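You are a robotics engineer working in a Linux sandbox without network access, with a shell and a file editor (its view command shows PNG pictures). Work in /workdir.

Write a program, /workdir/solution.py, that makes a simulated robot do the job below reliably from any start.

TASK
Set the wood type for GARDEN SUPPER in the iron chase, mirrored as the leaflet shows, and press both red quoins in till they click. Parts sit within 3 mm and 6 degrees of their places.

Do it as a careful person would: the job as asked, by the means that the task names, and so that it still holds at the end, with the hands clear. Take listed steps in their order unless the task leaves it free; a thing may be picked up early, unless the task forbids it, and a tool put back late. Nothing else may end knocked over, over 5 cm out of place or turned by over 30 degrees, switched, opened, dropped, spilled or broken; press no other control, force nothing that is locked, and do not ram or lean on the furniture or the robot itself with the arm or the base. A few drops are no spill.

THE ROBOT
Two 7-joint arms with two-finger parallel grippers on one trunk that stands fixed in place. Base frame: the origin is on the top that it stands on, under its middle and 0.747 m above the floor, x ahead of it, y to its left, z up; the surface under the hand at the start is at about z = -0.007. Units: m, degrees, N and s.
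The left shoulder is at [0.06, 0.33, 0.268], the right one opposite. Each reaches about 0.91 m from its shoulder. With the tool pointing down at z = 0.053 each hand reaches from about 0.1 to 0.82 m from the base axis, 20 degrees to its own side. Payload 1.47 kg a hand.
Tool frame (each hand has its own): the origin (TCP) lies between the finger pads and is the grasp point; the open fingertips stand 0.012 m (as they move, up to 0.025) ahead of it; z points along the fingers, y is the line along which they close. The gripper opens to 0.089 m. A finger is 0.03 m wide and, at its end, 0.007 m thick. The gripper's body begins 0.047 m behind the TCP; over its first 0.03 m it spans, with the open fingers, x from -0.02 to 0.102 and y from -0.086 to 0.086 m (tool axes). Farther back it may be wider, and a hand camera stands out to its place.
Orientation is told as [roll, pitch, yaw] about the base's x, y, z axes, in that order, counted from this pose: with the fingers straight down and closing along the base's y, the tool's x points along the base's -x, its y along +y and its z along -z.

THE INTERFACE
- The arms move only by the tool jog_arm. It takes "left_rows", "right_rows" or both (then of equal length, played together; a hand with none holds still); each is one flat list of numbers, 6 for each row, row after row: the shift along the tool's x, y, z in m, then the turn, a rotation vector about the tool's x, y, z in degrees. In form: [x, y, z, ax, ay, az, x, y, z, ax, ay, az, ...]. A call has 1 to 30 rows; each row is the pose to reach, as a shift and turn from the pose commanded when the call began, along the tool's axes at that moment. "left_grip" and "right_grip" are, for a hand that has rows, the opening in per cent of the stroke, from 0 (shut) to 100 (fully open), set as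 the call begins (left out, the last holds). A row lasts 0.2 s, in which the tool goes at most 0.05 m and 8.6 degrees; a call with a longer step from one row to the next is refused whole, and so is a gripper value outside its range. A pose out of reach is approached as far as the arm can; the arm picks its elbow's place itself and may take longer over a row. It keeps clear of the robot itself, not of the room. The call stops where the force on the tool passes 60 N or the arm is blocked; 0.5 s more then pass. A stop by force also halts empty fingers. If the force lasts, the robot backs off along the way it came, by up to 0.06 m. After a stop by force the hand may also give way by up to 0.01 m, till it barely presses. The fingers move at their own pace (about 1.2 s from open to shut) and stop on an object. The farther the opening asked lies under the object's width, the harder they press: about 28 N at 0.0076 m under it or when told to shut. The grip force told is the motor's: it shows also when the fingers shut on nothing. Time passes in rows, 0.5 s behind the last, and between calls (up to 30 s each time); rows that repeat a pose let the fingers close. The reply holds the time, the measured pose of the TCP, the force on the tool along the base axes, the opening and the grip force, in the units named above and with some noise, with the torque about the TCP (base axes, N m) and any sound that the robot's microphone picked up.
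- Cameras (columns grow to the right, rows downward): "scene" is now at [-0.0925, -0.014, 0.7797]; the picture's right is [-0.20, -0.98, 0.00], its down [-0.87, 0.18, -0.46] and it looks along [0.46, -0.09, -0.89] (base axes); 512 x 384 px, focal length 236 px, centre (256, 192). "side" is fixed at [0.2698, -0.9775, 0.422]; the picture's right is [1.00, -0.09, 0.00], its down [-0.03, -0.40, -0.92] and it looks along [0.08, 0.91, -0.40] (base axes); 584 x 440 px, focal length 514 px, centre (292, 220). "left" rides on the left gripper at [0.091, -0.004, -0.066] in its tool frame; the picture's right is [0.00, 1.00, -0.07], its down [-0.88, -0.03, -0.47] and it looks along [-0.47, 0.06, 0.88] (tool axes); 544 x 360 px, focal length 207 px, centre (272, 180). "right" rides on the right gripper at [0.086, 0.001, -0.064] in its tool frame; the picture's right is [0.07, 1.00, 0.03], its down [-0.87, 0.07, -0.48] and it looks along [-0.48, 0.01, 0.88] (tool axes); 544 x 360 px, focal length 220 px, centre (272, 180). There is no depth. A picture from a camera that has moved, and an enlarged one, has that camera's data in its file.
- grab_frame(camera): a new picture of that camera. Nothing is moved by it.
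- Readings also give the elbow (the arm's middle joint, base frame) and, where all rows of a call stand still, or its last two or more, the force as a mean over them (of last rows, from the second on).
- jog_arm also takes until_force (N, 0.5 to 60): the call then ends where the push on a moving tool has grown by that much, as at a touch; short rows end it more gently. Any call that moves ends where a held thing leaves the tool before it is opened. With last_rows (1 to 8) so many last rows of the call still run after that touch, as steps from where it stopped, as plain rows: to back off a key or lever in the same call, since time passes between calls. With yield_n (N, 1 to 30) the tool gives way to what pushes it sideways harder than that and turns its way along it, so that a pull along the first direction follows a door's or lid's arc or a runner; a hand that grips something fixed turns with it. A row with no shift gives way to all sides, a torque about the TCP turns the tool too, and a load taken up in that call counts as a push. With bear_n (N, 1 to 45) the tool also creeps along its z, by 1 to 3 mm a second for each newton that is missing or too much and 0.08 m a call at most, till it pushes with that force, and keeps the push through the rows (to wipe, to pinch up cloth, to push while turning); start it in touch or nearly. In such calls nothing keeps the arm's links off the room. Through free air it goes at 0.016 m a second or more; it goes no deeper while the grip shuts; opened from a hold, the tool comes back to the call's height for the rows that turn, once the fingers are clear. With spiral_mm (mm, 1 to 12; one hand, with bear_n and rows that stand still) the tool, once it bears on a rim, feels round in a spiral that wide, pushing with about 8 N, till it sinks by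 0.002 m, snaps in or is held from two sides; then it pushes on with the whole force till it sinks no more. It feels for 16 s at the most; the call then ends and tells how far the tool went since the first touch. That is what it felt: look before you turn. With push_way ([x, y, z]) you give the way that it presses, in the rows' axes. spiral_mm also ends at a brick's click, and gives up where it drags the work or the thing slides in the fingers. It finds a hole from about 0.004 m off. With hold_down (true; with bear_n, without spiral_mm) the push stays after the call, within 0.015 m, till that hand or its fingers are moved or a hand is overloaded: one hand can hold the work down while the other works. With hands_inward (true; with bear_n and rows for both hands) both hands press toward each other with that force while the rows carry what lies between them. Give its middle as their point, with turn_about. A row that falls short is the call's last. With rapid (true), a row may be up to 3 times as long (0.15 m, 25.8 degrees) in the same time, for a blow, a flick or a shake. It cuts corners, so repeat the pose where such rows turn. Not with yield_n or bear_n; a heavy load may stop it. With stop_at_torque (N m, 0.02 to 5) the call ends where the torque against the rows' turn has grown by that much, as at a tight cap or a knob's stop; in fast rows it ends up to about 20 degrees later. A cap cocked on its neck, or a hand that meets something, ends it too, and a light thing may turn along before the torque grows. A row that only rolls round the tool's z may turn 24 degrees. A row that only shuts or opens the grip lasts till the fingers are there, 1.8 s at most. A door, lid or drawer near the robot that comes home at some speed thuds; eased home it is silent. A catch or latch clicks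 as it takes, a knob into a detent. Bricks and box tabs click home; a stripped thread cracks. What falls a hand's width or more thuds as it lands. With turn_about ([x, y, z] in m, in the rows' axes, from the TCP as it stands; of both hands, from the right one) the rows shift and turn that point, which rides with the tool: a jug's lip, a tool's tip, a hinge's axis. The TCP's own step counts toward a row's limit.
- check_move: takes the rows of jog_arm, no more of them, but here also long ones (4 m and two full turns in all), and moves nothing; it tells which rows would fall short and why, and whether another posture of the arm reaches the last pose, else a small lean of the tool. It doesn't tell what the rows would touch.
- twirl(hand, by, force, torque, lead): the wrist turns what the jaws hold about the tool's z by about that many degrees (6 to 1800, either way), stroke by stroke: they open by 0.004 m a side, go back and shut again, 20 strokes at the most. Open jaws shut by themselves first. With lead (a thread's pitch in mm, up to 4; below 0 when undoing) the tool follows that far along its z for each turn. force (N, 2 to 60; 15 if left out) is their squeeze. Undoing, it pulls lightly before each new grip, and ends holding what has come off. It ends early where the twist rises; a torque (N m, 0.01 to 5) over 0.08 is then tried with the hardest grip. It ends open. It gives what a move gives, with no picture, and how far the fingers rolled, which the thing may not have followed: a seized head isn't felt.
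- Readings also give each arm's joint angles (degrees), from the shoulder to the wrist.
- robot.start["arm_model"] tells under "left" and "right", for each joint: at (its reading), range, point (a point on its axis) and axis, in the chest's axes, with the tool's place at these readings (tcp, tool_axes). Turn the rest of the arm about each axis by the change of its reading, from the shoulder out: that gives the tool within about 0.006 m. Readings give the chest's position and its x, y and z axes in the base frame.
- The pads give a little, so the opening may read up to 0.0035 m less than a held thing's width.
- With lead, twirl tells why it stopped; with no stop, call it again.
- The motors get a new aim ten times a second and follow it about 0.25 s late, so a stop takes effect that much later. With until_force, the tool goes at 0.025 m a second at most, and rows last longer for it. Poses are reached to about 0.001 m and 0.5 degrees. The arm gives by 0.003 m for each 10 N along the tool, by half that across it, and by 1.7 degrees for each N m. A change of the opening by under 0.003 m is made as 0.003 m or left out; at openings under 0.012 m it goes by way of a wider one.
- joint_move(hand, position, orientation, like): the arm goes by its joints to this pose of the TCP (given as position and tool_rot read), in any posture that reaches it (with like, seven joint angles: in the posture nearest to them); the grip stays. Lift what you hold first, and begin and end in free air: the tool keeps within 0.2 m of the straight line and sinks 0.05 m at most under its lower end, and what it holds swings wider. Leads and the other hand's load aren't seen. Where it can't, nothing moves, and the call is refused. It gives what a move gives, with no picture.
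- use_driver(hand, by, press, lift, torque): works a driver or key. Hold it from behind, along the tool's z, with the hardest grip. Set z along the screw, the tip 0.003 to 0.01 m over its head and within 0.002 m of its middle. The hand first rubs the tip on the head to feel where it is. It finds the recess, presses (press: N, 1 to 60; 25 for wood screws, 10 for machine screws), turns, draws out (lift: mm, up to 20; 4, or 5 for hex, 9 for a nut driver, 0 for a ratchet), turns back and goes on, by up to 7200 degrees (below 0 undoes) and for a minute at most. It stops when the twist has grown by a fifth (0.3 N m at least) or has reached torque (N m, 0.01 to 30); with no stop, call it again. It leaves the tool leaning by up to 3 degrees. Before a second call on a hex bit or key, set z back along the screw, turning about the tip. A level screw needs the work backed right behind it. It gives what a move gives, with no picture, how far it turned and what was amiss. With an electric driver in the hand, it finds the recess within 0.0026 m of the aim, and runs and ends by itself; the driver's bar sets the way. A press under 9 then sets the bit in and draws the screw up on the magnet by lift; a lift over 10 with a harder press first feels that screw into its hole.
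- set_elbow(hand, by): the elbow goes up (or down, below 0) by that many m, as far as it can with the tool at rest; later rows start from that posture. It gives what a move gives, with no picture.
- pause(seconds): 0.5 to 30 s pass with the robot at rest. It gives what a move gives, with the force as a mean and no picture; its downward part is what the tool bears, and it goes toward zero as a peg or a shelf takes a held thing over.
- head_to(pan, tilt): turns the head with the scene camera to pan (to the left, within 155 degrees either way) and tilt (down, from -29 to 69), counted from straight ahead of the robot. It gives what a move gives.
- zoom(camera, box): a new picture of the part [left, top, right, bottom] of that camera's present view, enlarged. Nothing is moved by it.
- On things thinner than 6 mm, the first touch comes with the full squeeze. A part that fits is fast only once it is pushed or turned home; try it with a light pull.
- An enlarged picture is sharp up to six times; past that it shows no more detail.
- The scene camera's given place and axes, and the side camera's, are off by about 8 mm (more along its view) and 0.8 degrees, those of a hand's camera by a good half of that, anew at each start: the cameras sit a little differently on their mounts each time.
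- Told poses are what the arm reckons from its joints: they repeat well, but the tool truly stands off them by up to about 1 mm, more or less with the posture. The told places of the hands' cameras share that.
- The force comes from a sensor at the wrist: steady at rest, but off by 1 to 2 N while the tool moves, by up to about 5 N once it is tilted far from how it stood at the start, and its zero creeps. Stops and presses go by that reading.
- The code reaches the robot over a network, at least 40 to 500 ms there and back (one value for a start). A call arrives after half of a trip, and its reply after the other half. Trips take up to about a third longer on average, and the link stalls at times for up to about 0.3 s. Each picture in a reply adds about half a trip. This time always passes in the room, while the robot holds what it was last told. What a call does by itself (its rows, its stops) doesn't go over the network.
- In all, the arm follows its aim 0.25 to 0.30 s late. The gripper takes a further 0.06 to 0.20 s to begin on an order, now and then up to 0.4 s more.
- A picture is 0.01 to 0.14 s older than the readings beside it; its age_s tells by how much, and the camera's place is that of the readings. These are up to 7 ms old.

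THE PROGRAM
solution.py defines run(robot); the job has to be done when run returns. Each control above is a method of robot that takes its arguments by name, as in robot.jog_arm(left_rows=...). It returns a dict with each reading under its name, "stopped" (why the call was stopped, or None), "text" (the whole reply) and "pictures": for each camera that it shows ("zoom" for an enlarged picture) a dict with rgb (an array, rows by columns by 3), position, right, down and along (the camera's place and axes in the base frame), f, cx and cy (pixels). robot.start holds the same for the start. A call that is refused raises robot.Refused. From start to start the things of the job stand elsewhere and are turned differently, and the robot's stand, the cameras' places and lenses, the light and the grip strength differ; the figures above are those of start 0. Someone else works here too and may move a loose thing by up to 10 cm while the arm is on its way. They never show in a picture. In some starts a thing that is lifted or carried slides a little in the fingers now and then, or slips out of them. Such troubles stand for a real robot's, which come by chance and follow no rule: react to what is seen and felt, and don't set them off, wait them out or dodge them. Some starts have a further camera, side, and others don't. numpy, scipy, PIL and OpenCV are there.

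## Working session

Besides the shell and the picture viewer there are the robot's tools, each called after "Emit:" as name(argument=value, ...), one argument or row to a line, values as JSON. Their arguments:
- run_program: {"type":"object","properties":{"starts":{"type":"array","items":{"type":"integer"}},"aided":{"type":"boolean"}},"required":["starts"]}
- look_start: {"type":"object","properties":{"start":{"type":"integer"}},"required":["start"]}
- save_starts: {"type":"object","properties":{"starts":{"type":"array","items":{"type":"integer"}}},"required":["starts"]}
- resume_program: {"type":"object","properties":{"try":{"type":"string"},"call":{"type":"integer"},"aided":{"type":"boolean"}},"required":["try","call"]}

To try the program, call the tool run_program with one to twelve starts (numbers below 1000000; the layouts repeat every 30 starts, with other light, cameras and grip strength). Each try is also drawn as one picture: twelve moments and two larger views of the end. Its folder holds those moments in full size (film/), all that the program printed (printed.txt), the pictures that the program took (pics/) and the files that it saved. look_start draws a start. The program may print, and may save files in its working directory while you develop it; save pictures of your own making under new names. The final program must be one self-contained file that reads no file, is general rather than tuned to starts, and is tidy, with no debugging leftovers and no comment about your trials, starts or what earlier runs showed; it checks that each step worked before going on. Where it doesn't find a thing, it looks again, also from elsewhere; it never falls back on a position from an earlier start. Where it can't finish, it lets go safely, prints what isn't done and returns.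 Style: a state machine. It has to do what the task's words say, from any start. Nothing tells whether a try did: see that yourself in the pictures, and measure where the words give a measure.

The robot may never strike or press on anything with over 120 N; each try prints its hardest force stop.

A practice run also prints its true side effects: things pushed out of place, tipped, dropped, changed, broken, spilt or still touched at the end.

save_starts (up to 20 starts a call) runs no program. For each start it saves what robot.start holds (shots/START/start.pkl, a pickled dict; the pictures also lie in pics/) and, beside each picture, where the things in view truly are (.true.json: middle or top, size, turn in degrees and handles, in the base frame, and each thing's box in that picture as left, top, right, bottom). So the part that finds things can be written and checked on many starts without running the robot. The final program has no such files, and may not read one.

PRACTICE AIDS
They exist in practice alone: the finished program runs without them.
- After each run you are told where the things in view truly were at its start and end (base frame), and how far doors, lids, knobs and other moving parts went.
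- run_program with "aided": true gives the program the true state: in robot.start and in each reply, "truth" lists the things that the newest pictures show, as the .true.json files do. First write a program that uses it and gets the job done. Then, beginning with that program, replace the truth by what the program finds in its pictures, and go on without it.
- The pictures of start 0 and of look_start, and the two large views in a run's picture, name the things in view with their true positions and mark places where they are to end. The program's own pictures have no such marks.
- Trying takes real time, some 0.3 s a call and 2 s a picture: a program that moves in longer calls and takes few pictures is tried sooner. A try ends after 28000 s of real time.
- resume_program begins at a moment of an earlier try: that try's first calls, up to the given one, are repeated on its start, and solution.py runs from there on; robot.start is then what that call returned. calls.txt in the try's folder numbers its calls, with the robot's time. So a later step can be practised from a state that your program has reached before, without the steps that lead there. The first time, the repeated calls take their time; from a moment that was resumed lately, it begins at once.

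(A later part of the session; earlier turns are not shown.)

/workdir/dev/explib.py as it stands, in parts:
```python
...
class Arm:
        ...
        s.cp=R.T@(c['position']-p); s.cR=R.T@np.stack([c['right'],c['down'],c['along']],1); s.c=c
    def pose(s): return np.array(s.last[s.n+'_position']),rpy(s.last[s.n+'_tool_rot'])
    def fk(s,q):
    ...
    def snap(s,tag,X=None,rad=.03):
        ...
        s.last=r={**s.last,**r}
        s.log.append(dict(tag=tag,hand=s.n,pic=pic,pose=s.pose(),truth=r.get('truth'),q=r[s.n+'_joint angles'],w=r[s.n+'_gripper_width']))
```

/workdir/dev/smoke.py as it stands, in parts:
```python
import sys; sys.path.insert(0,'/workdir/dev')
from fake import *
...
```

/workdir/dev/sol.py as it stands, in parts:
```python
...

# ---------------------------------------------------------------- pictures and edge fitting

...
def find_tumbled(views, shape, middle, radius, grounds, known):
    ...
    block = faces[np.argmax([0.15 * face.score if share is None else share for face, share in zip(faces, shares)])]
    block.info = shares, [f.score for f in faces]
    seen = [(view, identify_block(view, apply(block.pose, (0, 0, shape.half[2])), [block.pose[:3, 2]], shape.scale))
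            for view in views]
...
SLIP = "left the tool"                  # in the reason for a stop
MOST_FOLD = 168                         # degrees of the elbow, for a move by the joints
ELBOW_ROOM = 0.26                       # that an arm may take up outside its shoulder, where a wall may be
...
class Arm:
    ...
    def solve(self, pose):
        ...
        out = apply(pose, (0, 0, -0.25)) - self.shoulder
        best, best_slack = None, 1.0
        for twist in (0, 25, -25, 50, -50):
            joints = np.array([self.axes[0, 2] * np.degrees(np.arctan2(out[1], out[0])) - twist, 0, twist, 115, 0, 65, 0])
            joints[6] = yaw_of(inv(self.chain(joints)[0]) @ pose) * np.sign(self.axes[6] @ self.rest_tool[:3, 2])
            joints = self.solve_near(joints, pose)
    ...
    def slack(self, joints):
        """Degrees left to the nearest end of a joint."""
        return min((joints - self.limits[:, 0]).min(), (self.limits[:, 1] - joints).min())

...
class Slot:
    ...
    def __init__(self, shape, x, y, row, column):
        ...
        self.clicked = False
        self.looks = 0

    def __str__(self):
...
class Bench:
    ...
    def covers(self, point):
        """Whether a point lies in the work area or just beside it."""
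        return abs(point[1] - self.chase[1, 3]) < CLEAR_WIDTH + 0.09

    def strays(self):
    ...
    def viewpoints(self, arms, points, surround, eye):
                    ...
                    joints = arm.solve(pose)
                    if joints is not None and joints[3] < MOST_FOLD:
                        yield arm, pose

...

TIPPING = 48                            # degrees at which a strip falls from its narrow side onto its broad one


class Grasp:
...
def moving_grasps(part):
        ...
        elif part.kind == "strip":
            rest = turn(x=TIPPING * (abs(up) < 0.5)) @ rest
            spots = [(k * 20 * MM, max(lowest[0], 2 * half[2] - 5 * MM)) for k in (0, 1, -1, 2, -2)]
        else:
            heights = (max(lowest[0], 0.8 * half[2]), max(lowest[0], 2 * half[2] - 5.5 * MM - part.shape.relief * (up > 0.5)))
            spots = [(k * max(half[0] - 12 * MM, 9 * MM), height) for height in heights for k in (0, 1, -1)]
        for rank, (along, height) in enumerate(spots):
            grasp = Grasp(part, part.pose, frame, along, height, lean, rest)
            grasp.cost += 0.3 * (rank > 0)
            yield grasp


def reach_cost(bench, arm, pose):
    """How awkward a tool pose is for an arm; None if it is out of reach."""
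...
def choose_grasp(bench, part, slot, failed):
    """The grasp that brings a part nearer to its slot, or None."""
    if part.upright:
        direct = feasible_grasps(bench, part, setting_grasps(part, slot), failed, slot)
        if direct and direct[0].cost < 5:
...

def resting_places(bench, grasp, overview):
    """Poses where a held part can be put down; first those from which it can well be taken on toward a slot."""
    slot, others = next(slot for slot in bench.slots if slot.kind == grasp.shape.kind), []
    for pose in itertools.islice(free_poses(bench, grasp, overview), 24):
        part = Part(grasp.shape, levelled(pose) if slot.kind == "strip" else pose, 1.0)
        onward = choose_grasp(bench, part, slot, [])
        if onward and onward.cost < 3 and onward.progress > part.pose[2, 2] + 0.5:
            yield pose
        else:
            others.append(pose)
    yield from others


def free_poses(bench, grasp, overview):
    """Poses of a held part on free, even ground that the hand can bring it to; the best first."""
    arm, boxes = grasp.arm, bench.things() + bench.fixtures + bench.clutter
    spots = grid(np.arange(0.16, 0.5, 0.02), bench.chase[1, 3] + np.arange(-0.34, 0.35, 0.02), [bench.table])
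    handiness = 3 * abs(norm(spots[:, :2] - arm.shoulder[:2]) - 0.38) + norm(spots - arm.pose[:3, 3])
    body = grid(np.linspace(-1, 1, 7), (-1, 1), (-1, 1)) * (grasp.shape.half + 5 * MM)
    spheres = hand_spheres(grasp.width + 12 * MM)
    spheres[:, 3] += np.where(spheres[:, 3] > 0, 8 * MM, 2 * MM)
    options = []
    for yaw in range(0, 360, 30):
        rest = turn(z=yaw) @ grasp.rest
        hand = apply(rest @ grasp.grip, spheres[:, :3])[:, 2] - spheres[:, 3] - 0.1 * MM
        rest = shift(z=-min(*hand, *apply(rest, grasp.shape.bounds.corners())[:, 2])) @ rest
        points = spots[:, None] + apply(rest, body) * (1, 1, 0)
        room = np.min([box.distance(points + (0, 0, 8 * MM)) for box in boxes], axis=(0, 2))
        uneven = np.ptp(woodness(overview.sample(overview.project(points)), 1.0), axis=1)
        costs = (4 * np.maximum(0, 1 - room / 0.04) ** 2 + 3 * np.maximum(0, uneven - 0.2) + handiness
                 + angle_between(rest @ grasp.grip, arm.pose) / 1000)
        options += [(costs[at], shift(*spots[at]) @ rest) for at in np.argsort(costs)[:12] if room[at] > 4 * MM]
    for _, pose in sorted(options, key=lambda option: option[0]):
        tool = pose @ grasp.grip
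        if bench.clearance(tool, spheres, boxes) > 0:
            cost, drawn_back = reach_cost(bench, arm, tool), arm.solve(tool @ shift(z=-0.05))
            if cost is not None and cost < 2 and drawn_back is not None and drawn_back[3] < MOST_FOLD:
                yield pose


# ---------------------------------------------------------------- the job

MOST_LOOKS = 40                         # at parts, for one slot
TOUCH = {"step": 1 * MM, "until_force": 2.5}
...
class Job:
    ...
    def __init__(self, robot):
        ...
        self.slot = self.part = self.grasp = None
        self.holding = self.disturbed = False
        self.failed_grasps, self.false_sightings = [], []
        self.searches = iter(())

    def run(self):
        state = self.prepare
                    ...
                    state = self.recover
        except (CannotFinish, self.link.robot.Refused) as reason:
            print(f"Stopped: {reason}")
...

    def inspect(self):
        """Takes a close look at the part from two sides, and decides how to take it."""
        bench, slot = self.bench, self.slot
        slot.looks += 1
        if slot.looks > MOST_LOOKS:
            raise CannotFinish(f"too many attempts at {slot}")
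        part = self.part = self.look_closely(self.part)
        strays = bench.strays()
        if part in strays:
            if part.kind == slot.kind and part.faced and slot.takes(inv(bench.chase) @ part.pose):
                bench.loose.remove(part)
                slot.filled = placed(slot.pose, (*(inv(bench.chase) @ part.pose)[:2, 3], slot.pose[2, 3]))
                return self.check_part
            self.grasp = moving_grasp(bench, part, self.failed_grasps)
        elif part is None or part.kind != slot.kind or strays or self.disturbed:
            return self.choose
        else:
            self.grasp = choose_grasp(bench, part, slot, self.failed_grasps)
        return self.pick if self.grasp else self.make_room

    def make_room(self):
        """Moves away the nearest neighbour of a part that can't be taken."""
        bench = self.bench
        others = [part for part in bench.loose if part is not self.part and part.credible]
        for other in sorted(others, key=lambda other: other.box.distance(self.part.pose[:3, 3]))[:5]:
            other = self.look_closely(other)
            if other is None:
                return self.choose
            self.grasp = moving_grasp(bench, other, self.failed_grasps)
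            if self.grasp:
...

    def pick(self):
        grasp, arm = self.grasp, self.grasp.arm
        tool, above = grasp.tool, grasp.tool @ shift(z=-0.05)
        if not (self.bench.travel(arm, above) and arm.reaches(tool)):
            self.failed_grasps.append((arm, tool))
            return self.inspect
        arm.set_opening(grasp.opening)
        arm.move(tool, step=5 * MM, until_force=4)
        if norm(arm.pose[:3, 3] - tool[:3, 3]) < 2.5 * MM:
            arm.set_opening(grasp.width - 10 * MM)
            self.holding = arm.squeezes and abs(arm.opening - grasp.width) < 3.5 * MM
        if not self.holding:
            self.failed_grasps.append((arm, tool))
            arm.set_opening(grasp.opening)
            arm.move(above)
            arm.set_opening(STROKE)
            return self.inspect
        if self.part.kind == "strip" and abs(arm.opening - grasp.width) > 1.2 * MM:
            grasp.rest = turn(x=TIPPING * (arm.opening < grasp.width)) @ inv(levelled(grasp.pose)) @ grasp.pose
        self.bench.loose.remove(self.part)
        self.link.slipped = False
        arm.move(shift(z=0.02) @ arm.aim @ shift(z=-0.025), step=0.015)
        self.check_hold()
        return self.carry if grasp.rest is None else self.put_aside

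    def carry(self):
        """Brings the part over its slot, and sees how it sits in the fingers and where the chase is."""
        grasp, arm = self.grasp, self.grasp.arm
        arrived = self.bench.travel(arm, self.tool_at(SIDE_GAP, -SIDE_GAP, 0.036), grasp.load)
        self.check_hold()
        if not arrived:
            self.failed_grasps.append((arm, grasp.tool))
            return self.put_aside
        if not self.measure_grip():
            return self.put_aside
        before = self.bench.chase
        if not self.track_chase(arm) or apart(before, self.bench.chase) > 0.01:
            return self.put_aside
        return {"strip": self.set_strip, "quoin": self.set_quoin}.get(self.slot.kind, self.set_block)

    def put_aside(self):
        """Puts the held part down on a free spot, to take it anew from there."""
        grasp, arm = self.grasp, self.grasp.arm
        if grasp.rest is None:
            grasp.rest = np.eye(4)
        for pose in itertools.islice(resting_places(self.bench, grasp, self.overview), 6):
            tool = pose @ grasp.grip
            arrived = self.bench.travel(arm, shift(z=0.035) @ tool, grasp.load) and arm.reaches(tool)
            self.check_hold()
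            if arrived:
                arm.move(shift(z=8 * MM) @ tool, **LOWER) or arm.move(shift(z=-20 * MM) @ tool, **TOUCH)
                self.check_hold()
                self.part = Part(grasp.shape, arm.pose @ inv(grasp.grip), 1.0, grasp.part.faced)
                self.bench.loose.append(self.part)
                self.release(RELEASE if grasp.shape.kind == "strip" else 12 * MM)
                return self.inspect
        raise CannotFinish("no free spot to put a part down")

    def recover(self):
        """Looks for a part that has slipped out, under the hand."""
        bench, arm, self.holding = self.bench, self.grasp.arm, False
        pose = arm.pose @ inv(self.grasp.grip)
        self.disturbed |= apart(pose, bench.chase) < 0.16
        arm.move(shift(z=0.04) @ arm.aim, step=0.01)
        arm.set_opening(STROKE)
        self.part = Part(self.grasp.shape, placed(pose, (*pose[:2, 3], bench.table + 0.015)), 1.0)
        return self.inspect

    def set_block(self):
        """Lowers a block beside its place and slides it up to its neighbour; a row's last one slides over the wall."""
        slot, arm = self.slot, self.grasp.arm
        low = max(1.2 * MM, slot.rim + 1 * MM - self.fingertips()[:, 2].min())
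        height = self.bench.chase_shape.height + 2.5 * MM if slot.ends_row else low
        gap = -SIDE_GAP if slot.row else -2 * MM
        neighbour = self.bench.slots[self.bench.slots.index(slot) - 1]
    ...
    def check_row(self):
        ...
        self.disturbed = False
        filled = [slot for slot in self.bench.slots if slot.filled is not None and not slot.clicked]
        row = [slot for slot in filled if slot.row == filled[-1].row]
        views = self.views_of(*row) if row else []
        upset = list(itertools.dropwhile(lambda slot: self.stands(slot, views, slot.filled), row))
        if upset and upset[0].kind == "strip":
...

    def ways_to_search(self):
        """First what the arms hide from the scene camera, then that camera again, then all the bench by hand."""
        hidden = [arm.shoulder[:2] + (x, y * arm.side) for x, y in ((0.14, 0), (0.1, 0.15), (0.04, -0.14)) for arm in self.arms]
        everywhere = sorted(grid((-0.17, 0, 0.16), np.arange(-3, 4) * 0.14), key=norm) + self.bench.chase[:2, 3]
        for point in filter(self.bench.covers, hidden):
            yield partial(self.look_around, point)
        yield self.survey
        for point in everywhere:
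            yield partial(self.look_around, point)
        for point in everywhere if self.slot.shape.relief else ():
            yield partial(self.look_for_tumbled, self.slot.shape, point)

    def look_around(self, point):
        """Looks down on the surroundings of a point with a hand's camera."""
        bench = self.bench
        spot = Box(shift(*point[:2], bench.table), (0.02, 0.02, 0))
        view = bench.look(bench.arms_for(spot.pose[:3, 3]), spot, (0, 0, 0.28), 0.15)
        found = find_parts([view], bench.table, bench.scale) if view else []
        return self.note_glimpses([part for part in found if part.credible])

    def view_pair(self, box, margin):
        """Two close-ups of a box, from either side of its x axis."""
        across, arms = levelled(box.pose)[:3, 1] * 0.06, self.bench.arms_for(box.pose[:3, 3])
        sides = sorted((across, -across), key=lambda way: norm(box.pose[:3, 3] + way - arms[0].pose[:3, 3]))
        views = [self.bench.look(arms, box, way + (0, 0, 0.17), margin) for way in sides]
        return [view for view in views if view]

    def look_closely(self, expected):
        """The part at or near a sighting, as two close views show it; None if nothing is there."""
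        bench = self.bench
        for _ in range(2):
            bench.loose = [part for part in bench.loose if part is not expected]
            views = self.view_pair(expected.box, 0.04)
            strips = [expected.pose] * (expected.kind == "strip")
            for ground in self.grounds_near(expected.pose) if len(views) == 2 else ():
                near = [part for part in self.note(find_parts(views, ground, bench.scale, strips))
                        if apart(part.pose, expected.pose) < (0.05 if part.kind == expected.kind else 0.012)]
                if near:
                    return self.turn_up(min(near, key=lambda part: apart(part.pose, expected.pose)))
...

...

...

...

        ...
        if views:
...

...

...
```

```bash
cd /workdir && grep -v '^\s*$' runs/022_start10/printed.txt | awk -F'|' '$1>=60&&$1<=108' | grep -v REFUSED | sed 's/\.[0-9]//g; s/  */ /g' | cut -c1-135 | head -32; grep -E 'pick|LOOK' runs/022_start10/printed.txt | awk -F'|' '$1>=108&&$1<=225' | grep pick | cut -c1-100
```

```text
60|127 around [ -6 143. 1. ] ['N 07 [-11 143 4] yaw']
62|134 NOGO left [-119 150 70] [ 64 -10 1 157 20 59 -158] [147 -3 0. 150 -18. 60 160]
62|134 NOGO left [-114 175 70] [ 64 -10 1 157 20 59 -158] [157 -13 0. 161 -28 55 149]
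63|139 NOGO right [-115 149 75] [-15 -39 0 123 0. 96 -15] [120 30 0. 103. -28 65 136]
63|139 NOGO right [-110 172 75] [-15 -39 0 123 0. 96 -15] [115 41 0. 82 -16 81 152]
64|140 NOGO left [-55 165 167] [-15 -39 0 123. 0. 96 -15] [153 -42 0. 163 -25 77 133]
66|144 around [-10 142 4] ['E 02 [ 71 132 7] yaw']
69|154 NOGO right [-64 190 90] [-15 -39 0 123 0. 96 -15] [ 103 22 0. 111 0. 46. -106]
69|154 NOGO right [-129. 169 62] [-15 -39 0 123 0. 96 -15] [128 51 -25. 71 12 90 163]
69|154 NOGO right [-106 177 62] [-15 -39 0 123 0. 96 -15] [ 88 50 25. 73 -9 88. -157]
70|156 NOGO left [-116 117 65] [-15 -39 0 122 -0 96 -15] [142 -0 0. 147 -20 58 157]
80|175 tumbled [-10 142 4] N 06 [ -7 143 3] yaw-100 tilt0 err[ 0 -0. 0] y0 T0
80|175 LOOK N (row 1, place 1) -> N 06 [ -7 143 3] yaw-100 tilt0 err[ 0 -0. 0] y0 T0
80|175 swing refused [ 46 -51 25 167 41 79 45] [ 134 -8 -25. 153 -7 34 -163] [ 46 -51 25 167 41 79 45]
80|175 swing refused [ 46 -51 25 167 41 79 45] [ 134 -8 -25. 153 -7 34 -163] [ 46 -51 25 167 41 79 45]
82|186 swing refused [ 33 -20 -2 153 -0 47 -163] [ 134 -8 -25. 153 -7 34 -163] [ 33 -20 -2 153 -0 47 -163]
84|190 swing refused [ -0 -23 0. 149 0 53 -163] [ 134 -8 -25. 153 -7 34 -163] [ -0 -23 0. 149 0 53 -163]
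84|190 NOGO left [ -8 138 78] [ -0 -23 0. 149 0 53 -163] [ 126 -47 -25. 179 -25 48. -152]
84|190 pick left cost 2 lean 0 open 7 w 88/31 -> inspect
86|192 NOGO left [-117 150 69] [ 64 -10 1 157 19 59 -159] [147 -3 0. 151. -18 60 160]
86|192 NOGO left [-111 175 69] [ 64 -10 1 157 19 59 -159] [157 -14. 0. 162. -28 55. 149]
87|197 NOGO right [-112 149 74] [-15 -39 0 122 0. 96 -15] [120 30. 0. 103 -28 65 136]
87|197 NOGO right [-107 172 74] [-15 -39 0 122 0. 96 -15] [115 41 0. 83 -16 81 152. ]
88|198 NOGO left [-52 165 167] [-14 -39 -0 122 -0 96 -15] [153 -43 0. 164 -25 77 133. ]
90|202 around [ -7 143. 3] []
93|212 NOGO right [-61 190 90] [-15 -39 0 122 0. 96 -15] [ 103 22 0. 112. 0. 45 -106]
93|212 NOGO right [-125 169 62] [-15 -39 0 122 0. 96 -15] [128 51 -25. 71 12 90. 163]
93|212 NOGO right [-103 177 62] [-15 -39 0 122 0. 96 -15] [ 88 50 25. 73 -9 88. -157]
94|214 NOGO left [-113. 117 65] [-15 -39 0 122 0 97 -15] [142 -0 0. 148 -21 58 157]
104|235 tumbled [ -7 143. 3] N 06 [ -8 143 3] yaw-100 tilt0 err[ 0 -0 0] y0 T0
104|235 LOOK N (row 1, place 1) -> N 06 [ -8 143 3] yaw-100 tilt0 err[ 0 -0 0] y0 T0
104|235 NOGO left [-44 149 73] [ 45 -50 24 167 41 79 44] [141 -18 0. 165. -26 57 -29. ]
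128|301   pick left cost 4.9 lean 1 open 7.0 w 88.8/31.3 -> inspect
148|346   pick left cost 1.5 lean 31 open 7.0 w 88.8/25.5 -> inspect
168|399   pick left cost 1.8 lean 15 open 7.0 w 88.8/25.5 -> inspect
188|452   pick left cost 1.8 lean 15 open 7.0 w 88.8/25.5 -> inspect
214|520   pick left cost 1.9 lean 45 open 7.0 w 25.7/25.5 -> put_aside
```

```bash
cd /workdir && cat > /tmp/e.py <<'E'
import sys; sys.path.insert(0,'/workdir/dev')
from ed import *
sub(D,"    block.info = shares, [f.score for f in faces]\n","")
# arm
sub(E,'''MOST_FOLD = 168 ''','''MOST_INWARD = 98                        # degrees that an arm may turn toward the mast
MOST_FOLD = 168 ''')
sub(E,'''        best, best_slack = None, 1.0
        for twist in (0, 25, -25, 50, -50):
            joints = np.array([self.axes[0, 2] * np.degrees(np.arctan2(out[1], out[0])) - twist, 0, twist, 115, 0, 65, 0])
''','''        inward = self.axes[0, 2] * np.degrees(np.arctan2(out[1], out[0]))
        best, best_slack = None, 1.0
        for twist in (0, 25, -25, 50, -50) if inward < MOST_INWARD else ():
            joints = np.array([inward - twist, 0, twist, 115, 0, 65, 0])
''')
sub(E,'''        """Degrees left to the nearest end of a joint."""
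        return min((joints - self.limits[:, 0]).min(), (self.limits[:, 1] - joints).min())''',
'''        """Degrees left to the nearest end of a joint, or till the wrist is all but stretched."""
        return min((joints - self.limits[:, 0]).min(), (self.limits[:, 1] - joints).min(), joints[5] - 8)''')
# room
sub(F,'''        return abs(point[1] - self.chase[1, 3]) < CLEAR_WIDTH + 0.09
''','''        x, y = point[:2] - self.chase[:2, 3]
        return abs(y) < CLEAR_WIDTH + 0.09 and -0.42 < x < 0.33

    def spots(self, start):
        """Points all over the work area, the nearest to that one first."""
        spots = grid((-0.19, -0.02, 0.15), np.arange(-3, 4) * 0.15) + self.chase[:2, 3]
        return sorted(spots, key=lambda spot: norm(spot - start[:2]))
''')
sub(F,"        self.looks = 0\n","        self.attempts = 0\n")
sub(F,'''                    if joints is not None and joints[3] < MOST_FOLD:
                        yield arm, pose''','''                    if (joints is not None and joints[3] < MOST_FOLD and self.forearm_gap(arm, joints) > 0.01
                            and any(self._routes(arm, pose, joints, spheres))):
                        yield arm, pose''')
# plan
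sub(G,'''TIPPING = 48                            # degrees at which a strip falls from its narrow side onto its broad one
''','''TIPPING = 48                            # degrees at which a strip falls from its narrow side onto its broad one
LEAST_DEPTH = 3 * MM                    # by which the fingertips have to reach down a part's sides
''')
sub(G,'''    @property
    def load(self):''','''    @property
    def fingertips(self):
        """The corners of the fingertips, in the part's frame."""
        return apply(self.grip, grid((-1, 1), (-1, 1), [1]) * (FINGER_HALF_WIDTH, self.width / 2, tip_length(self.width)))

    @property
    def depth(self):
        """How far the fingertips reach down the sides of the part's body."""
        up = resting_frames(self.pose)[0][:3, 2]
        return self.shape.half @ abs(up) - (self.fingertips @ up).min()

    @property
    def load(self):''')
sub(G,'''            rest = turn(x=TIPPING * (abs(up) < 0.5)) @ rest
            spots = [(k * 20 * MM, max(lowest[0], 2 * half[2] - 5 * MM)) for k in (0, 1, -1, 2, -2)]''',
'''            spots = [(k * 20 * MM, max(lowest[0], 2 * half[2] - 6 * MM)) for k in (0, 1, -1, 2, -2)]''')
sub(G,'''def reach_cost(''','''def tipping_grasp(grasp):
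    """The grasp that a hand has on the very top of a strip that stands on its narrow side, to lay it flat."""
    frame, along = turn(x=90), -inv(grasp.grip)[0, 3]
    tipping = Grasp(grasp.part, None, frame, -along, 2 * grasp.shape.half[1] - LEAST_DEPTH, rest=turn(x=TIPPING) @ inv(frame))
    tipping.arm, tipping.opening, tipping.pose = grasp.arm, grasp.opening, grasp.arm.pose @ inv(tipping.grip)
    return tipping


def reach_cost(''')
between(G,'def resting_places(',None,'''def resting_places(bench, grasp, overview):
    """Poses where a held part can be put down; first those from which it can well be taken on toward a slot."""
    slot, others = next(slot for slot in bench.slots if slot.kind == grasp.shape.kind), []
    for pose in itertools.islice(free_poses(bench, grasp, overview), 48):
        part = Part(grasp.shape, levelled(pose) if slot.kind == "strip" else pose, 1.0)
        onward = choose_grasp(bench, part, slot, [])
        cost = onward.cost if onward and onward.progress > part.pose[2, 2] + 0.5 else np.inf
        if cost < 2.2:
            yield pose
        else:
            others.append((cost, pose))
    yield from (pose for _, pose in sorted(others, key=lambda other: other[0]))


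def free_poses(bench, grasp, overview):
    """Poses of a held part on free, even ground that the hand can bring it to; the best first."""
    arm, boxes = grasp.arm, bench.things() + bench.fixtures + bench.clutter
    spots = grid(np.arange(0.16, 0.5, 0.02), bench.chase[1, 3] + np.arange(-0.34, 0.35, 0.02), [bench.table])
    handiness = 3 * abs(norm(spots[:, :2] - arm.shoulder[:2]) - 0.38) + norm(spots - arm.pose[:3, 3])
    body = grid(np.linspace(-1, 1, 7), (-1, 1), (-1, 1)) * (grasp.shape.half + 5 * MM)
    spheres = hand_spheres(grasp.width + 12 * MM)
    spheres[:, 3] += np.where(spheres[:, 3] > 0, 8 * MM, 2 * MM)
    options = []
    for yaw in range(0, 360, 30):
        rest = turn(z=yaw) @ grasp.rest
        hand = apply(rest @ grasp.grip, spheres[:, :3])[:, 2] - spheres[:, 3] - 0.1 * MM
        rest = shift(z=-min(*hand, *apply(rest, grasp.shape.bounds.corners())[:, 2])) @ rest
        points = spots[:, None] + apply(rest, body) * (1, 1, 0)
        room = np.min([box.distance(points + (0, 0, 8 * MM)) for box in boxes], axis=(0, 2))
        uneven = np.ptp(woodness(overview.sample(overview.project(points)), 1.0), axis=1)
        costs = (4 * np.maximum(0, 1 - room / 0.04) ** 2 + 3 * np.maximum(0, uneven - 0.2) + handiness
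                 + angle_between(rest @ grasp.grip, arm.pose) / 1000)
        options += [(costs[norm(spots - spot).argmin()], shift(*spot) @ rest)
                    for _, spot in best_places((room > 4 * MM) / costs[None], spots, 10, 0.045)]
    for _, pose in sorted(options, key=lambda option: option[0]):
        tool = pose @ grasp.grip
        if bench.clearance(tool, spheres, boxes) > 0:
            cost, drawn_back = reach_cost(bench, arm, tool), arm.solve(tool @ shift(z=-0.05))
            if cost is not None and cost < 2 and drawn_back is not None and drawn_back[3] < MOST_FOLD:
                yield pose
''')
# job
sub(H,"MOST_LOOKS = 40                         # at parts, for one slot","MOST_ATTEMPTS = 70                      # looks and grasps, for one slot")
sub(H,'''        except (CannotFinish, self.link.robot.Refused) as reason:''','''        except (CannotFinish, self.link.robot.Refused, np.linalg.LinAlgError) as reason:''')
between(H,'    def inspect(self):','    def make_room(','''    def inspect(self):
        """Takes a close look at the part; one that has fallen into its slot stays there."""
        bench, slot = self.bench, self.slot
        self.count_attempt()
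        part = self.part = self.look_closely(self.part)
        strays = bench.strays()
        if part not in strays:
            return self.choose if part is None or part.kind != slot.kind or strays or self.disturbed else self.plan
        if part.kind == slot.kind and part.faced and slot.takes(inv(bench.chase) @ part.pose):
            bench.loose.remove(part)
            slot.filled = placed(slot.pose, (*(inv(bench.chase) @ part.pose)[:2, 3], slot.pose[2, 3]))
            return self.check_part
        return self.plan

    def plan(self):
        """Decides how to take the part."""
        self.count_attempt()
        if self.part in self.bench.strays():
            self.grasp = moving_grasp(self.bench, self.part, self.failed_grasps)
        else:
            self.grasp = choose_grasp(self.bench, self.part, self.slot, self.failed_grasps)
        return self.pick if self.grasp else self.make_room

    def count_attempt(self):
        self.slot.attempts += 1
        if self.slot.attempts > MOST_ATTEMPTS:
            raise CannotFinish(f"too many attempts at {self.slot}")

''')
sub(G,'''    if part.upright:
        direct''','''    if part.upright and part.kind == slot.kind and part not in bench.strays():
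        direct''')
sub(H,'''        if self.part in self.bench.strays():
            self.grasp = moving_grasp(self.bench, self.part, self.failed_grasps)
        else:
            self.grasp = choose_grasp(self.bench, self.part, self.slot, self.failed_grasps)
''','''        self.grasp = choose_grasp(self.bench, self.part, self.slot, self.failed_grasps)
''')
between(H,'    def pick(self):','    def carry(self):','''    def pick(self):
        """Brings the fingers down round the part, as far as they go, and shuts them."""
        grasp, arm = self.grasp, self.grasp.arm
        tool, above = grasp.tool, grasp.tool @ shift(z=-0.05)
        self.failed_grasps.append((arm, tool))
        if not (self.bench.travel(arm, above) and arm.reaches(tool)):
            return self.plan
        arm.set_opening(grasp.opening)
        if arm.move(tool, step=5 * MM, until_force=4):
            arm.move(arm.aim @ shift(z=-0.5 * MM))
        grasp.grip = grasp.grip @ shift(z=(inv(tool) @ arm.pose)[2, 3])
        if grasp.depth > LEAST_DEPTH / 2 and self.shut_on_part():
            self.failed_grasps.pop()
            return self.lift
        arm.set_opening(grasp.opening)
        arm.move(above)
        arm.set_opening(STROKE)
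        return self.inspect

    def shut_on_part(self):
        """Shuts the fingers and returns whether they hold the part; a strip on its narrow side is taken higher up."""
        grasp, arm, half = self.grasp, self.grasp.arm, self.grasp.shape.half
        if not arm.shut_on(grasp.width):
            return False
        if grasp.shape.kind == "strip" and arm.opening < half[1] + half[2] and arm.pose[2, 2] < -0.99:
            arm.set_opening(grasp.opening)
            arm.move(shift(z=-14 * MM) @ arm.aim, **TOUCH)
            arm.move(shift(z=2 * half[1] - LEAST_DEPTH) @ arm.pose)
            self.grasp = tipping_grasp(grasp)
            return arm.shut_on(self.grasp.width)
        return True

    def lift(self):
        arm, self.holding, self.link.slipped = self.grasp.arm, True, False
        self.bench.loose.remove(self.part)
        arm.move(shift(z=0.02) @ arm.aim @ shift(z=-0.025), step=0.015)
        self.check_hold()
        return self.carry if self.grasp.rest is None else self.put_aside

''')
sub(E,'''    @property
    def squeezes(self):''','''    def shut_on(self, width):
        """Shuts the fingers; returns whether they hold something of that width."""
        self.set_opening(width - 10 * MM)
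        return self.squeezes and abs(self.opening - width) < 3.5 * MM

    @property
    def squeezes(self):''')
sub(H,'''        if not self.track_chase(arm) or apart(before, self.bench.chase) > 0.01:
            return''','''        if not self.track_chase(arm) or apart(before, self.bench.chase) > 0.01:
            self.disturbed = True
            return''')
between(H,'    def put_aside(self):','    def set_block(self):','''    def put_aside(self):
        """Puts the held part down on a free spot, to take it anew from there."""
        bench, grasp, arm, tried = self.bench, self.grasp, self.grasp.arm, []
        if grasp.rest is None:
            grasp.rest = np.eye(4)
        for pose in resting_places(bench, grasp, self.overview):
            if sum(apart(pose, other) < 0.03 for other in tried) > 1:
                continue
            tried.append(pose)
            tool = pose @ grasp.grip
            arrived = bench.travel(arm, shift(z=0.035) @ tool, grasp.load) and arm.reaches(tool)
            self.check_hold()
            if arrived and not arm.move(shift(z=9 * MM) @ tool, **LOWER):
                arm.move(shift(z=-20 * MM) @ tool, **TOUCH)
                self.check_hold()
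                self.part = Part(grasp.shape, arm.pose @ inv(grasp.grip), 1.0, grasp.part.faced)
                bench.loose.append(self.part)
                self.release(RELEASE if grasp.shape.kind == "strip" else 12 * MM)
                return self.inspect
        raise CannotFinish("no free spot to put a part down")

    def recover(self):
        """Looks for a part that has slipped out: under the hand, then farther and farther off, then in the chase."""
        bench, arm, shape = self.bench, self.grasp.arm, self.grasp.shape
        self.holding, self.disturbed = False, True
        under = (arm.pose @ inv(self.grasp.grip))[:2, 3]
        arm.move(shift(z=0.04) @ arm.aim, step=0.01)
        arm.set_opening(STROKE)
        for point in (under, *bench.spots(under)[:6], bench.chase[:2, 3]):
            if self.look_for(shape, point):
                break
        return self.choose

''')
sub(H,'''        arm.set_opening(STROKE)
        return self.choose

    def review''','''        arm.set_opening(STROKE)
        if slot.clicked:
            return self.choose
        self.take_back(slot)
        return self.plan

    def review''')
between(H,'    def ways_to_search(self):','    def grounds_near(','''    def ways_to_search(self):
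        """First what the arms hide from the scene camera, then that camera again, then all the bench by hand."""
        hidden = [arm.shoulder[:2] + (x, y * arm.side) for x, y in ((0.14, 0), (0.1, 0.15), (0.04, -0.14)) for arm in self.arms]
        everywhere = self.bench.spots(self.bench.chase[:2, 3])
        for point in filter(self.bench.covers, hidden):
            yield partial(self.look_around, point)
        yield self.survey
        for point in everywhere:
            yield partial(self.look_around, point)
        for point in everywhere if self.slot.shape.relief else ():
            yield partial(self.look_for_tumbled, self.slot.shape, shift(*point), 0.095)

    def look_around(self, point):
        """Looks down on the surroundings of a point with a hand's camera; returns the sightings that are new."""
        bench, known = self.bench, self.bench.loose
        spot = Box(shift(*point[:2], bench.table), (0.02, 0.02, 0))
        view = bench.look(bench.arms_for(spot.pose[:3, 3]), spot, (0, 0, 0.28), 0.15)
        found = find_parts([view], bench.table, bench.scale) if view else []
        return [part for part in self.note_glimpses([part for part in found if part.credible])
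                if not any(old.kind == part.kind and old.credible and old.coincides(part) for old in known)]

    def view_pair(self, box, margin):
        """Two close-ups of a box, from either side of its x axis."""
        across, arms = levelled(box.pose)[:3, 1] * 0.06, self.bench.arms_for(box.pose[:3, 3])
        sides = sorted((across, -across), key=lambda way: norm(box.pose[:3, 3] + way - arms[0].pose[:3, 3]))
        views = [self.bench.look(arms, box, way + (0, 0, 0.17), margin) for way in sides]
        return [view for view in views if view]

    def look_closely(self, expected):
        """The part at a sighting, or where it has gone from there; None if there is none."""
        return self.look_at(expected) or (self.look_for(expected.shape, expected.pose[:2, 3]) if expected.credible else None)

    def look_at(self, expected):
        """The part at a sighting, as close views show it; None if nothing is there."""
        bench = self.bench
        bench.loose = [part for part in bench.loose if part is not expected]
        if expected.shape.relief and expected.pose[2, 2] < 0.8:
            return self.look_for_tumbled(expected.shape, expected.pose @ resting_frames(expected.pose)[0], 0.02)
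        views = self.view_pair(expected.box, 0.04)
        strips = [expected.pose] * (expected.kind == "strip")
        for ground in self.grounds_near(expected.pose) if len(views) == 2 else ():
            near = [part for part in self.note([part for part in find_parts(views, ground, bench.scale, strips) if part.score > 0.6])
                    if apart(part.pose, expected.pose) < (0.05 if part.kind == expected.kind else 0.012)]
            if near:
                return self.turn_up(min(near, key=lambda part: apart(part.pose, expected.pose)))
        self.false_sightings.append(expected)
        return None

    def look_for(self, shape, point):
        """A part of that shape near a point where none was known, as close views show it; or None."""
        for part in sorted(self.look_around(point), key=lambda part: -part.score):
            found = part.kind == shape.kind and self.look_at(part)
            if found:
                return found
        return self.look_for_tumbled(shape, shift(*point), 0.095) if shape.relief else None

''')
between(H,'    def look_for_tumbled(self','    def views_of(','''    def look_for_tumbled(self, shape, pose, radius):
        """A block that lies on any face that near to a pose, or None; a doubtful find is looked at from other sides."""
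        bench = self.bench
        for _ in range(2):
            pose = placed(pose, (*pose[:2, 3], bench.table + 0.012))
            views = list(self.side_views(pose, radius + 0.02))
            grounds = sorted({*self.grounds_near(pose, radius), bench.table + 6 * MM, bench.table + 14 * MM})
            part = len(views) > 1 and find_tumbled(views, shape, pose[:2, 3], radius, grounds, bench.things()[1:])
            if not part or part.score < 0.58:
                break
            if part.credible:
                return next(map(self.turn_up, self.note([part])), None)
            pose, radius = placed(turn(z=yaw_of(pose) + 45), part.pose[:3, 3]), 0.03
        return None

''')
sub(H,'''    def grounds_near(self, pose):
        """The levels on which a part near that pose can lie."""''','''    def grounds_near(self, pose, radius=0.02):
        """The levels on which a part that near to a pose can lie."""''')
sub(H,"distance(pose[:3, 3]) < 0.02\n        return [bench.table]","distance(pose[:3, 3]) < radius\n        return [bench.table]")
sub(H,'''        """Settles on which face a part lies, and squares it up if it is all but level."""
        if not part.faced:''','''        """Settles on which face a quoin lies, and squares up a part that is all but level."""
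        if part.kind == "quoin" and not part.faced:''')
sub(H,'''        if views:
            self.track_chase(self.bench.at_work[0])
        return views''','''        if views and not self.track_chase(self.bench.at_work[0]) and self.disturbed:
            self.bench.park_all()
            self.bench.chase = self.spot_chase()
        return views''')
sub(H,'''        self.disturbed = False
        filled = [slot for slot in self.bench.slots if slot.filled is not None and not slot.clicked]
        row = [slot for slot in filled if slot.row == filled[-1].row]
        views = self.views_of(*row) if row else []
''','''        filled = [slot for slot in self.bench.slots if slot.filled is not None and not slot.clicked]
        row = [slot for slot in filled if slot.row == filled[-1].row]
        views, self.disturbed = self.views_of(*row or [self.slot]), False
''')
between(H,'    def fingertips(self):','    def check_hold(','''    def fingertips(self):
        """The corners of the fingertips, from the middle of the held part's foot."""
        return self.grasp.fingertips + (0, 0, self.grasp.shape.half[2])

''')
sub(T,"hook(Job, 'look_closely',","hook(Job, 'look_at',")
sub(T,"lambda s, r, b, sh, p: P('  tumbled', np.array(p) * 1e3, desc(r))","lambda s, r, b, sh, p, rad: P('  tumbled', p[:2, 3] * 1e3, desc(r))")
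E
python3 /tmp/e.py && sed -i 's/\.\*carry|/.*lift|/' lg.sh && sed -i "s/'->', r.__name__))/'->', r.__name__ if s.grasp.rest is None or r.__name__ != 'lift' else 'aside %.0f' % s.grasp.progress))/" dev/tail.py && sh build.sh && sed -n 210,222p src/c_view.py && python3 dev/smoke.py
```

```text
def best_places(scores, offsets, count, spacing):
    """The best (box number, offset) pairs of a sweep that lie that far from each other."""
    best, places = scores.max(axis=0), []
    while len(places) < count and best.max() > 0:
        at = best.argmax()
        places.append((scores[:, at].argmax(), offsets[at]))
        best = best * (norm(offsets - offsets[at]) > spacing)
    return places


def split_size(pose):
    """A pose that includes a change of size, as a rigid pose and that factor."""
    factor = norm(pose[:3, 0])
edge strip 0 right 0.9 (array([ 420., -266.,    6.]), array([90.,  0.,  0.])) 4 1.4s
strip on type 1 right 0.9 (array([ 420., -266.,    5.]), array([0., 0., 0.])) 4 1.5s
edge strip in chase 1 right 0.8 (array([ 420., -266.,    6.]), array([90.,  0.,  0.])) 4 1.3s
E in chase 1 right 0.8 (array([ 440., -266.,    9.]), array([0., 0., 0.])) 4 1.9s
E corner 1 right 0.9 (array([ 440., -266.,    9.]), array([ 0.,  0., -0.])) 4 1.0s
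E side corner 1 right 0.9 (array([ 440., -266.,    9.]), array([-91.,  52.,  91.])) 4 5.4s
E by leaf 1 right 1.1 (array([ 440., -266.,    9.]), array([-91.,  52.,  91.])) 4 5.4s
E by leaf and wall 1 right 1.2 (array([ 440., -266.,    9.]), array([-91.,  52.,  91.])) 4 5.2s
daisy side 1 right 2.3 (array([ 440., -266.,    9.]), array([90.,  0.,  0.])) 4 2.8s
leaf side 1 None
leaf down 1 right 1.1 (array([ 440., -266.,   12.]), array([180.,   0.,   0.])) 4 2.7s
```

```bash
cd /workdir && cat > /tmp/e.py <<'E'
import sys; sys.path.insert(0,'/workdir/dev')
from ed import *
sub(G,'''    frame, along = turn(x=90), -inv(grasp.grip)[0, 3]
    tipping = Grasp(grasp.part, None, frame, -along, 2 * grasp.shape.half[1] - LEAST_DEPTH, rest=turn(x=TIPPING) @ inv(frame))
''','''    along, height = inv(grasp.grip)[0, 3], 2 * grasp.shape.half[1] - LEAST_DEPTH
    tipping = Grasp(grasp.part, None, turn(x=90), along, height, rest=turn(x=TIPPING - 90))
''')
sub(G,'''            heights = (max(lowest[0], 0.8 * half[2]), max(lowest[0], 2 * half[2] - 5.5 * MM - part.shape.relief * (up > 0.5)))
''','''            top = 2 * half[2] - part.shape.relief * (up > 0.5)
            heights = np.maximum(lowest[0], (0.8 * half[2], top - 5.5 * MM, top - LEAST_DEPTH))
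''')
sub(G,"            grasp.cost += 0.3 * (rank > 0)\n","            grasp.cost += 0.3 * (rank > 0) + 1.5 * (grasp.depth < 5 * MM)\n")
E
python3 /tmp/e.py; sh build.sh; grep -hE 'LOOK .*-> (strip|quoin)' runs/01[89]_*/printed.txt runs/02*/printed.txt | awk '{for(i=1;i<=NF;i++) if($i=="->") print $(i+1), $(i+2)}' | sort -k2 | head -14 | tr '\n' ' '
cat > dev/allplan.py <<'E'
import sys,json,glob,time; sys.path.insert(0,'/workdir/dev')
from fake import *
from multiprocessing import Pool
np.set_printoptions(precision=0)
def tk(t):
    k = t['name'].replace('letter ', '').replace(' block', '').replace('spacing ', ''); return k.upper() if len(k) == 1 else k
def setup(n):
    link,A=arms(n); b=Bench(A)
    T=json.load(open(glob.glob('/workdir/shots/%d/pics/*scene.true.json'%n)[0])); T=T if isinstance(T,list) else [v for v in T.values() if isinstance(v,list)][0]
    c=[t for t in T if 'chase' in t['name']][0]; sc=max(c['size'])/.17
    b.chase_shape=ChaseShape(sc); b.chase=shift(*c['centre'])@turn(z=c['yaw']); b.table=c['centre'][2]-.0095*sc; b.slots=lay_out(sc)
    v=View(Fake(n).start['pictures']['scene']); b.set_backdrop(find_leaflet(v,b.chase,b.table))
    b.loose=[Part(part_shape(tk(t),sc),shift(*t['centre'])@shift(z=-.0012*(tk(t)!='strip'))@turn(z=t['yaw']),1) for t in T if tk(t) in SIZES]
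    for a in A: put(a,shift(*a.shoulder+(0.25,0.07*a.side,0.13))@turn(z=180)@DOWN)
    b.at_work=[]
    return b,v
def put(a,pose):
    r=a.link.readings; r[a.name+'_joint angles']=a.solve(pose); r[a.name+'_position']=pose[:3,3]
    r[a.name+'_tool_rot']=Rotation.from_matrix((pose@DOWN)[:3,:3]).as_euler('xyz',degrees=True); a.aim=pose
def routed(b,g):
    goal=g.tool@shift(z=-.05); return any(b._routes(g.arm,goal,g.arm.solve(goal),hand_spheres(STROKE)))
def one(n):
    b,v=setup(n); out=[]
    for p in b.loose:
        if p.pose[0,3]>.24 and p.pose[0,3]-b.chase[0,3]<.13: continue
        t=time.time(); ac=levelled(p.box.pose)[:3,1]*.06; nv=0
        for w in (ac,-ac):
            cs=p.box.corners(); rim=grid((-.02,.02),(-.02,.02),[0])@levelled(p.pose)[:3,:3].T
            nv+=next(b.viewpoints(b.arms_for(p.pose[:3,3]),cs,(cs[:,None]+rim).reshape(-1,3),p.pose[:3,3]+w+(0,0,.17)),None) is not None
        slot=[s for s in b.slots if s.kind==p.kind][0]; failed=[]
        for k in range(6):
            g=choose_grasp(b,p,slot,failed)
            if g is None or routed(b,g): break
            failed.append((g.arm,g.tool))
        if nv<2 or g is None or k or g.rest is not None or g.cost>3.3:
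            out.append('%s(%.0f,%.0f)%s %s'%(p.kind,*p.pose[:2,3]*1e3,'' if nv==2 else ' views%d'%nv,'NONE' if g is None else '%s%.1f%s%s'%(g.arm.name[0],g.cost,'' if g.rest is None else 'M','' if not k else ' k%d'%k)))
    return '%d: %s'%(n,'; '.join(out)) if out else ''
if __name__=='__main__':
    for s in Pool(2).imap(one,list(map(int,sys.argv[1:])) or range(30)):
        if s: print(s,flush=True)
E
OMP_NUM_THREADS=1 python3 dev/allplan.py
```

```text
strip 0.54 strip 0.54 strip 0.60 strip 0.63 strip 0.65 strip 0.65 strip 0.65 strip 0.67 strip 0.67 quoin 0.69 strip 0.69 strip 0.69 quoin 0.70 strip 0.70 0: daisy(167,-215) r1.7M
2: daisy(92,-255) r2.5M; U(105,241) l1.9M
4: R(175,344) l1.8M; U(68,202) r2.4M; P(197,402) l1.4M
5: daisy(69,-229) r1.8M
6: S(166,-306) r2.1M
7: D(55,173) l1.7M
9: E(156,-496) r1.1M; daisy(179,-447) r1.4M
10: N(-8,143) l2.1M; U(193,402) l1.4M
11: G(195,368) l1.4M
12: R(179,241) l1.6M; E(187,-394) r1.6M
13: E(169,-305) r1.7M; daisy(100,-241) r2.0M; P(163,246) l1.6M
15: G(154,362) l2.5M; D(186,214) l1.7M; daisy(83,-195) r1.6M; P(207,240) r2.0M
16: D(62,173) l1.7M; N(180,362) l1.8M; P(172,416) l1.6M
17: E(199,-300) r1.3M; leaf(124,181) l1.7M
18: N(134,226) l1.6M; strip(171,-375) r2.3M
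19: strip(127,-222) r1.7M
20: R(149,-224) r1.6M; E(99,-448) r1.7M
22: A(177,-292) r1.3M
24: G(209,402) l1.4M; D(190,-330) r1.3M; P(34,172) l1.8M
25: N(85,-160) r1.5M
27: N(99,254) l2.4M; daisy(149,-190) r1.7M; P(171,-271) r1.4M
28: D(84,222) l2.1M
29: daisy(186,-272) r1.6M; S(158,189) r1.7M
```

```bash
cd /workdir && grep -E 'LOOK .*-> strip 0\.[56]' runs/01[89]_*/printed.txt runs/02*/printed.txt | sed 's/printed.txt//; s/LOOK.*->//' | cut -c6-100
cat > dev/mc.py <<'E'
from allplan import *
def one(seed):
    rng=np.random.default_rng(seed); n=seed%30; b,v=setup(n); t=time.time()
    blocks=[p for p in b.loose if p.shape.relief]; p=blocks[rng.integers(len(blocks))]; b.loose.remove(p)
    shape=p.shape if seed%7 else part_shape('quoin',b.scale)
    slot=[s for s in b.slots if s.kind==shape.kind][0]
    while True:
        roll=[turn(x=90),turn(x=180),turn(y=90),turn(y=90)][rng.integers(4 if shape.kind not in('leaf','quoin') else 2)]
        pose=shift(*p.pose[:2,3]+rng.normal(0,.03,2),p.box.corners()[:,2].min()-apply(roll,shape.bounds.corners())[:,2].min())@turn(z=rng.uniform(0,360))@roll
        q=Part(shape,pose,1)
        if min(x.distance(apply(pose,grid(*[np.linspace(-1,1,5)]*3)*shape.half)).min() for x in b.things()+b.fixtures)>.002: break
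    log='%d %s(%.0f,%.0f) z%.0f:'%(seed,q.kind,*pose[:2,3]*1e3,pose[2,2]); ok=False
    for step in range(7):
        b.loose.append(q); failed=[]
        for k in range(8):
            g=choose_grasp(b,q,slot,failed)
            if g is None or routed(b,g): break
            failed.append((g.arm,g.tool))
        if g is None: log+=' NOGRASP'; break
        log+=' %s%.1f>%.0f%s'%(g.arm.name[0],g.cost,g.progress,'k%d'%k if k else '')
        if g.rest is None: ok=True; break
        b.loose.remove(q); park=g.arm.aim; put(g.arm,g.tool@shift(z=-.04)); b.at_work=[g.arm]
        sp=np.vstack([hand_spheres(g.width),np.c_[g.load.corners(),np.zeros(8)]])
        def can(r):
            goal=shift(z=.035)@r@g.grip; j=g.arm.solve(goal); return j is not None and any(b._routes(g.arm,goal,j,sp))
        r=next(filter(can,resting_places(b,g,v)),None); put(g.arm,park)
        if r is None: log+=' NOPLACE'; break
        q=Part(q.shape,r,1)
    return ok,step,log+' %.0fs'%(time.time()-t)
if __name__=='__main__':
    R=Pool(2).map(one,range(int(sys.argv[1]),int(sys.argv[2])),1)
    print(np.bincount([r[1] for r in R if r[0]]))
    for ok,step,log in R:
        if not ok or step>3: print(log)
E
OMP_NUM_THREADS=1 timeout 570 python3 dev/mc.py 0 70
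```

```text
018_start0/:605|1193  strip 0.65 [ 355 -339    6] yaw129 tilt0 err[ 0.6 -0.6  0.8] y-0 T0
020_start5/:604|1160  strip 0.54 [ 370 -214    6] yaw99 tilt3
022_start14/:685|1571  strip 0.67 [ 377 -222    9] yaw97 tilt0 err[-0.5 -0.5  0.2] y0 T0
022_start18/:457|966  strip 0.67 [ 171 -382    3] yaw89 tilt0 err[-0.5 -6.5 -0.3] y-1 T0
022_start6/:877|1606  strip 0.54 [365 552   9] yaw17 tilt89
022_start6/:945|1756  strip 0.65 [ 344 -195    7] yaw32 tilt0 err[-2.4  1.8 -1.8] y0 T90
022_start6/:1005|1867  strip 0.69 [ 300 -137    9] yaw0 tilt0 err[-0.5 -0.2  0.4] y0 T90
022_start6/:1069|1982  strip 0.69 [ 300 -136   10] yaw0 tilt0 err[0.1 0.  0.6] y0 T90
022_start6/:1091|2020  strip 0.65 [ 298 -121    8] yaw-0 tilt0 err[-1.9  0.5 -1.5] y-0 T90
022_start6/:1117|2070  strip 0.60 [184  14   8] yaw-61 tilt4 err[-1.1  1.3  5.4] y-1 T90
022_start6/:1171|2175  strip 0.63 [174   6   8] yaw-60 tilt0 err[ 0.3 -2.1  4.5] y-0 T90
[ 0 26 44]
```

```bash
cd /workdir && sh seg.sh runs/020_start5 596 640 120 | grep -v 'chase T\|push\|leave' | head -9; python3 mont.py /tmp/m.png 4 0.55 runs/020_start5/v0602.png runs/020_start5/v0604.png runs/022_start6/v0875.png runs/022_start6/v0877.png
```

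```text
600|1154   sits R True 0.82 [0.  0.9 1.4] [-0.8 -0.5  0.5]
600|1154   sits E True 0.82 [-0.5  1.2  1.4] [-0.2  0.3  0.5]
600|1154   sits P True 0.89 [-0.3  1.1  1. ] [-0.4 -0.2  0.8]
600|1154   sits P True 0.86 [0.2 1.2 1.1] [-0.2 -2.8  0.2]
600|1154   sits U True 0.81 [-0.3  1.2  1. ] [-0.4 -2.7  0.3]
600|1154   sits S True 0.83 [0.4 1.2 1.3] [-0.6  0.1 -0. ]
604|1160 LOOK strip (row 6, place 1) -> strip 0.54 [ 370 -214    6] yaw99 tilt3
612|1181   pick right cost 0.8 lean 3 open 7.0 w 88.4/13.7 -> inspect
618|1190   around [ 369.6 -214.5    5.7] ['quoin 0.94 [ 414 -368   ', 'strip 0.78 [ 333 -228   ']
```

View /tmp/m.png

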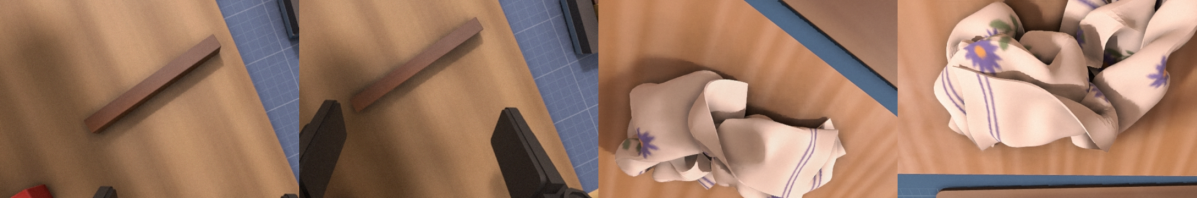

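```bash
cd /workdir && sh mk.sh && python3 dev/smoke.py | tail -3 && grep -n '^DROPS\|^LIMIT' solution.py && python3 -c "
import ast,sys
ast.parse(open('solution.py').read()); import importlib.util as u; s=u.spec_from_file_location('s','solution.py'); m=u.module_from_spec(s); s.loader.exec_module(m); print('ok')"
```

```text
daisy side 1 right 2.3 (array([ 440., -266.,    9.]), array([90.,  0.,  0.])) 4 4.7s
leaf side 1 right 4.1 (array([ 440., -266.,    9.]), array([90.,  0., -0.])) 4 5.3s
leaf down 1 right 1.1 (array([ 440., -266.,   12.]), array([180.,   0.,   0.])) 4 4.7s
2455:DROPS = 0
2489:LIMIT = 1300
ok
```

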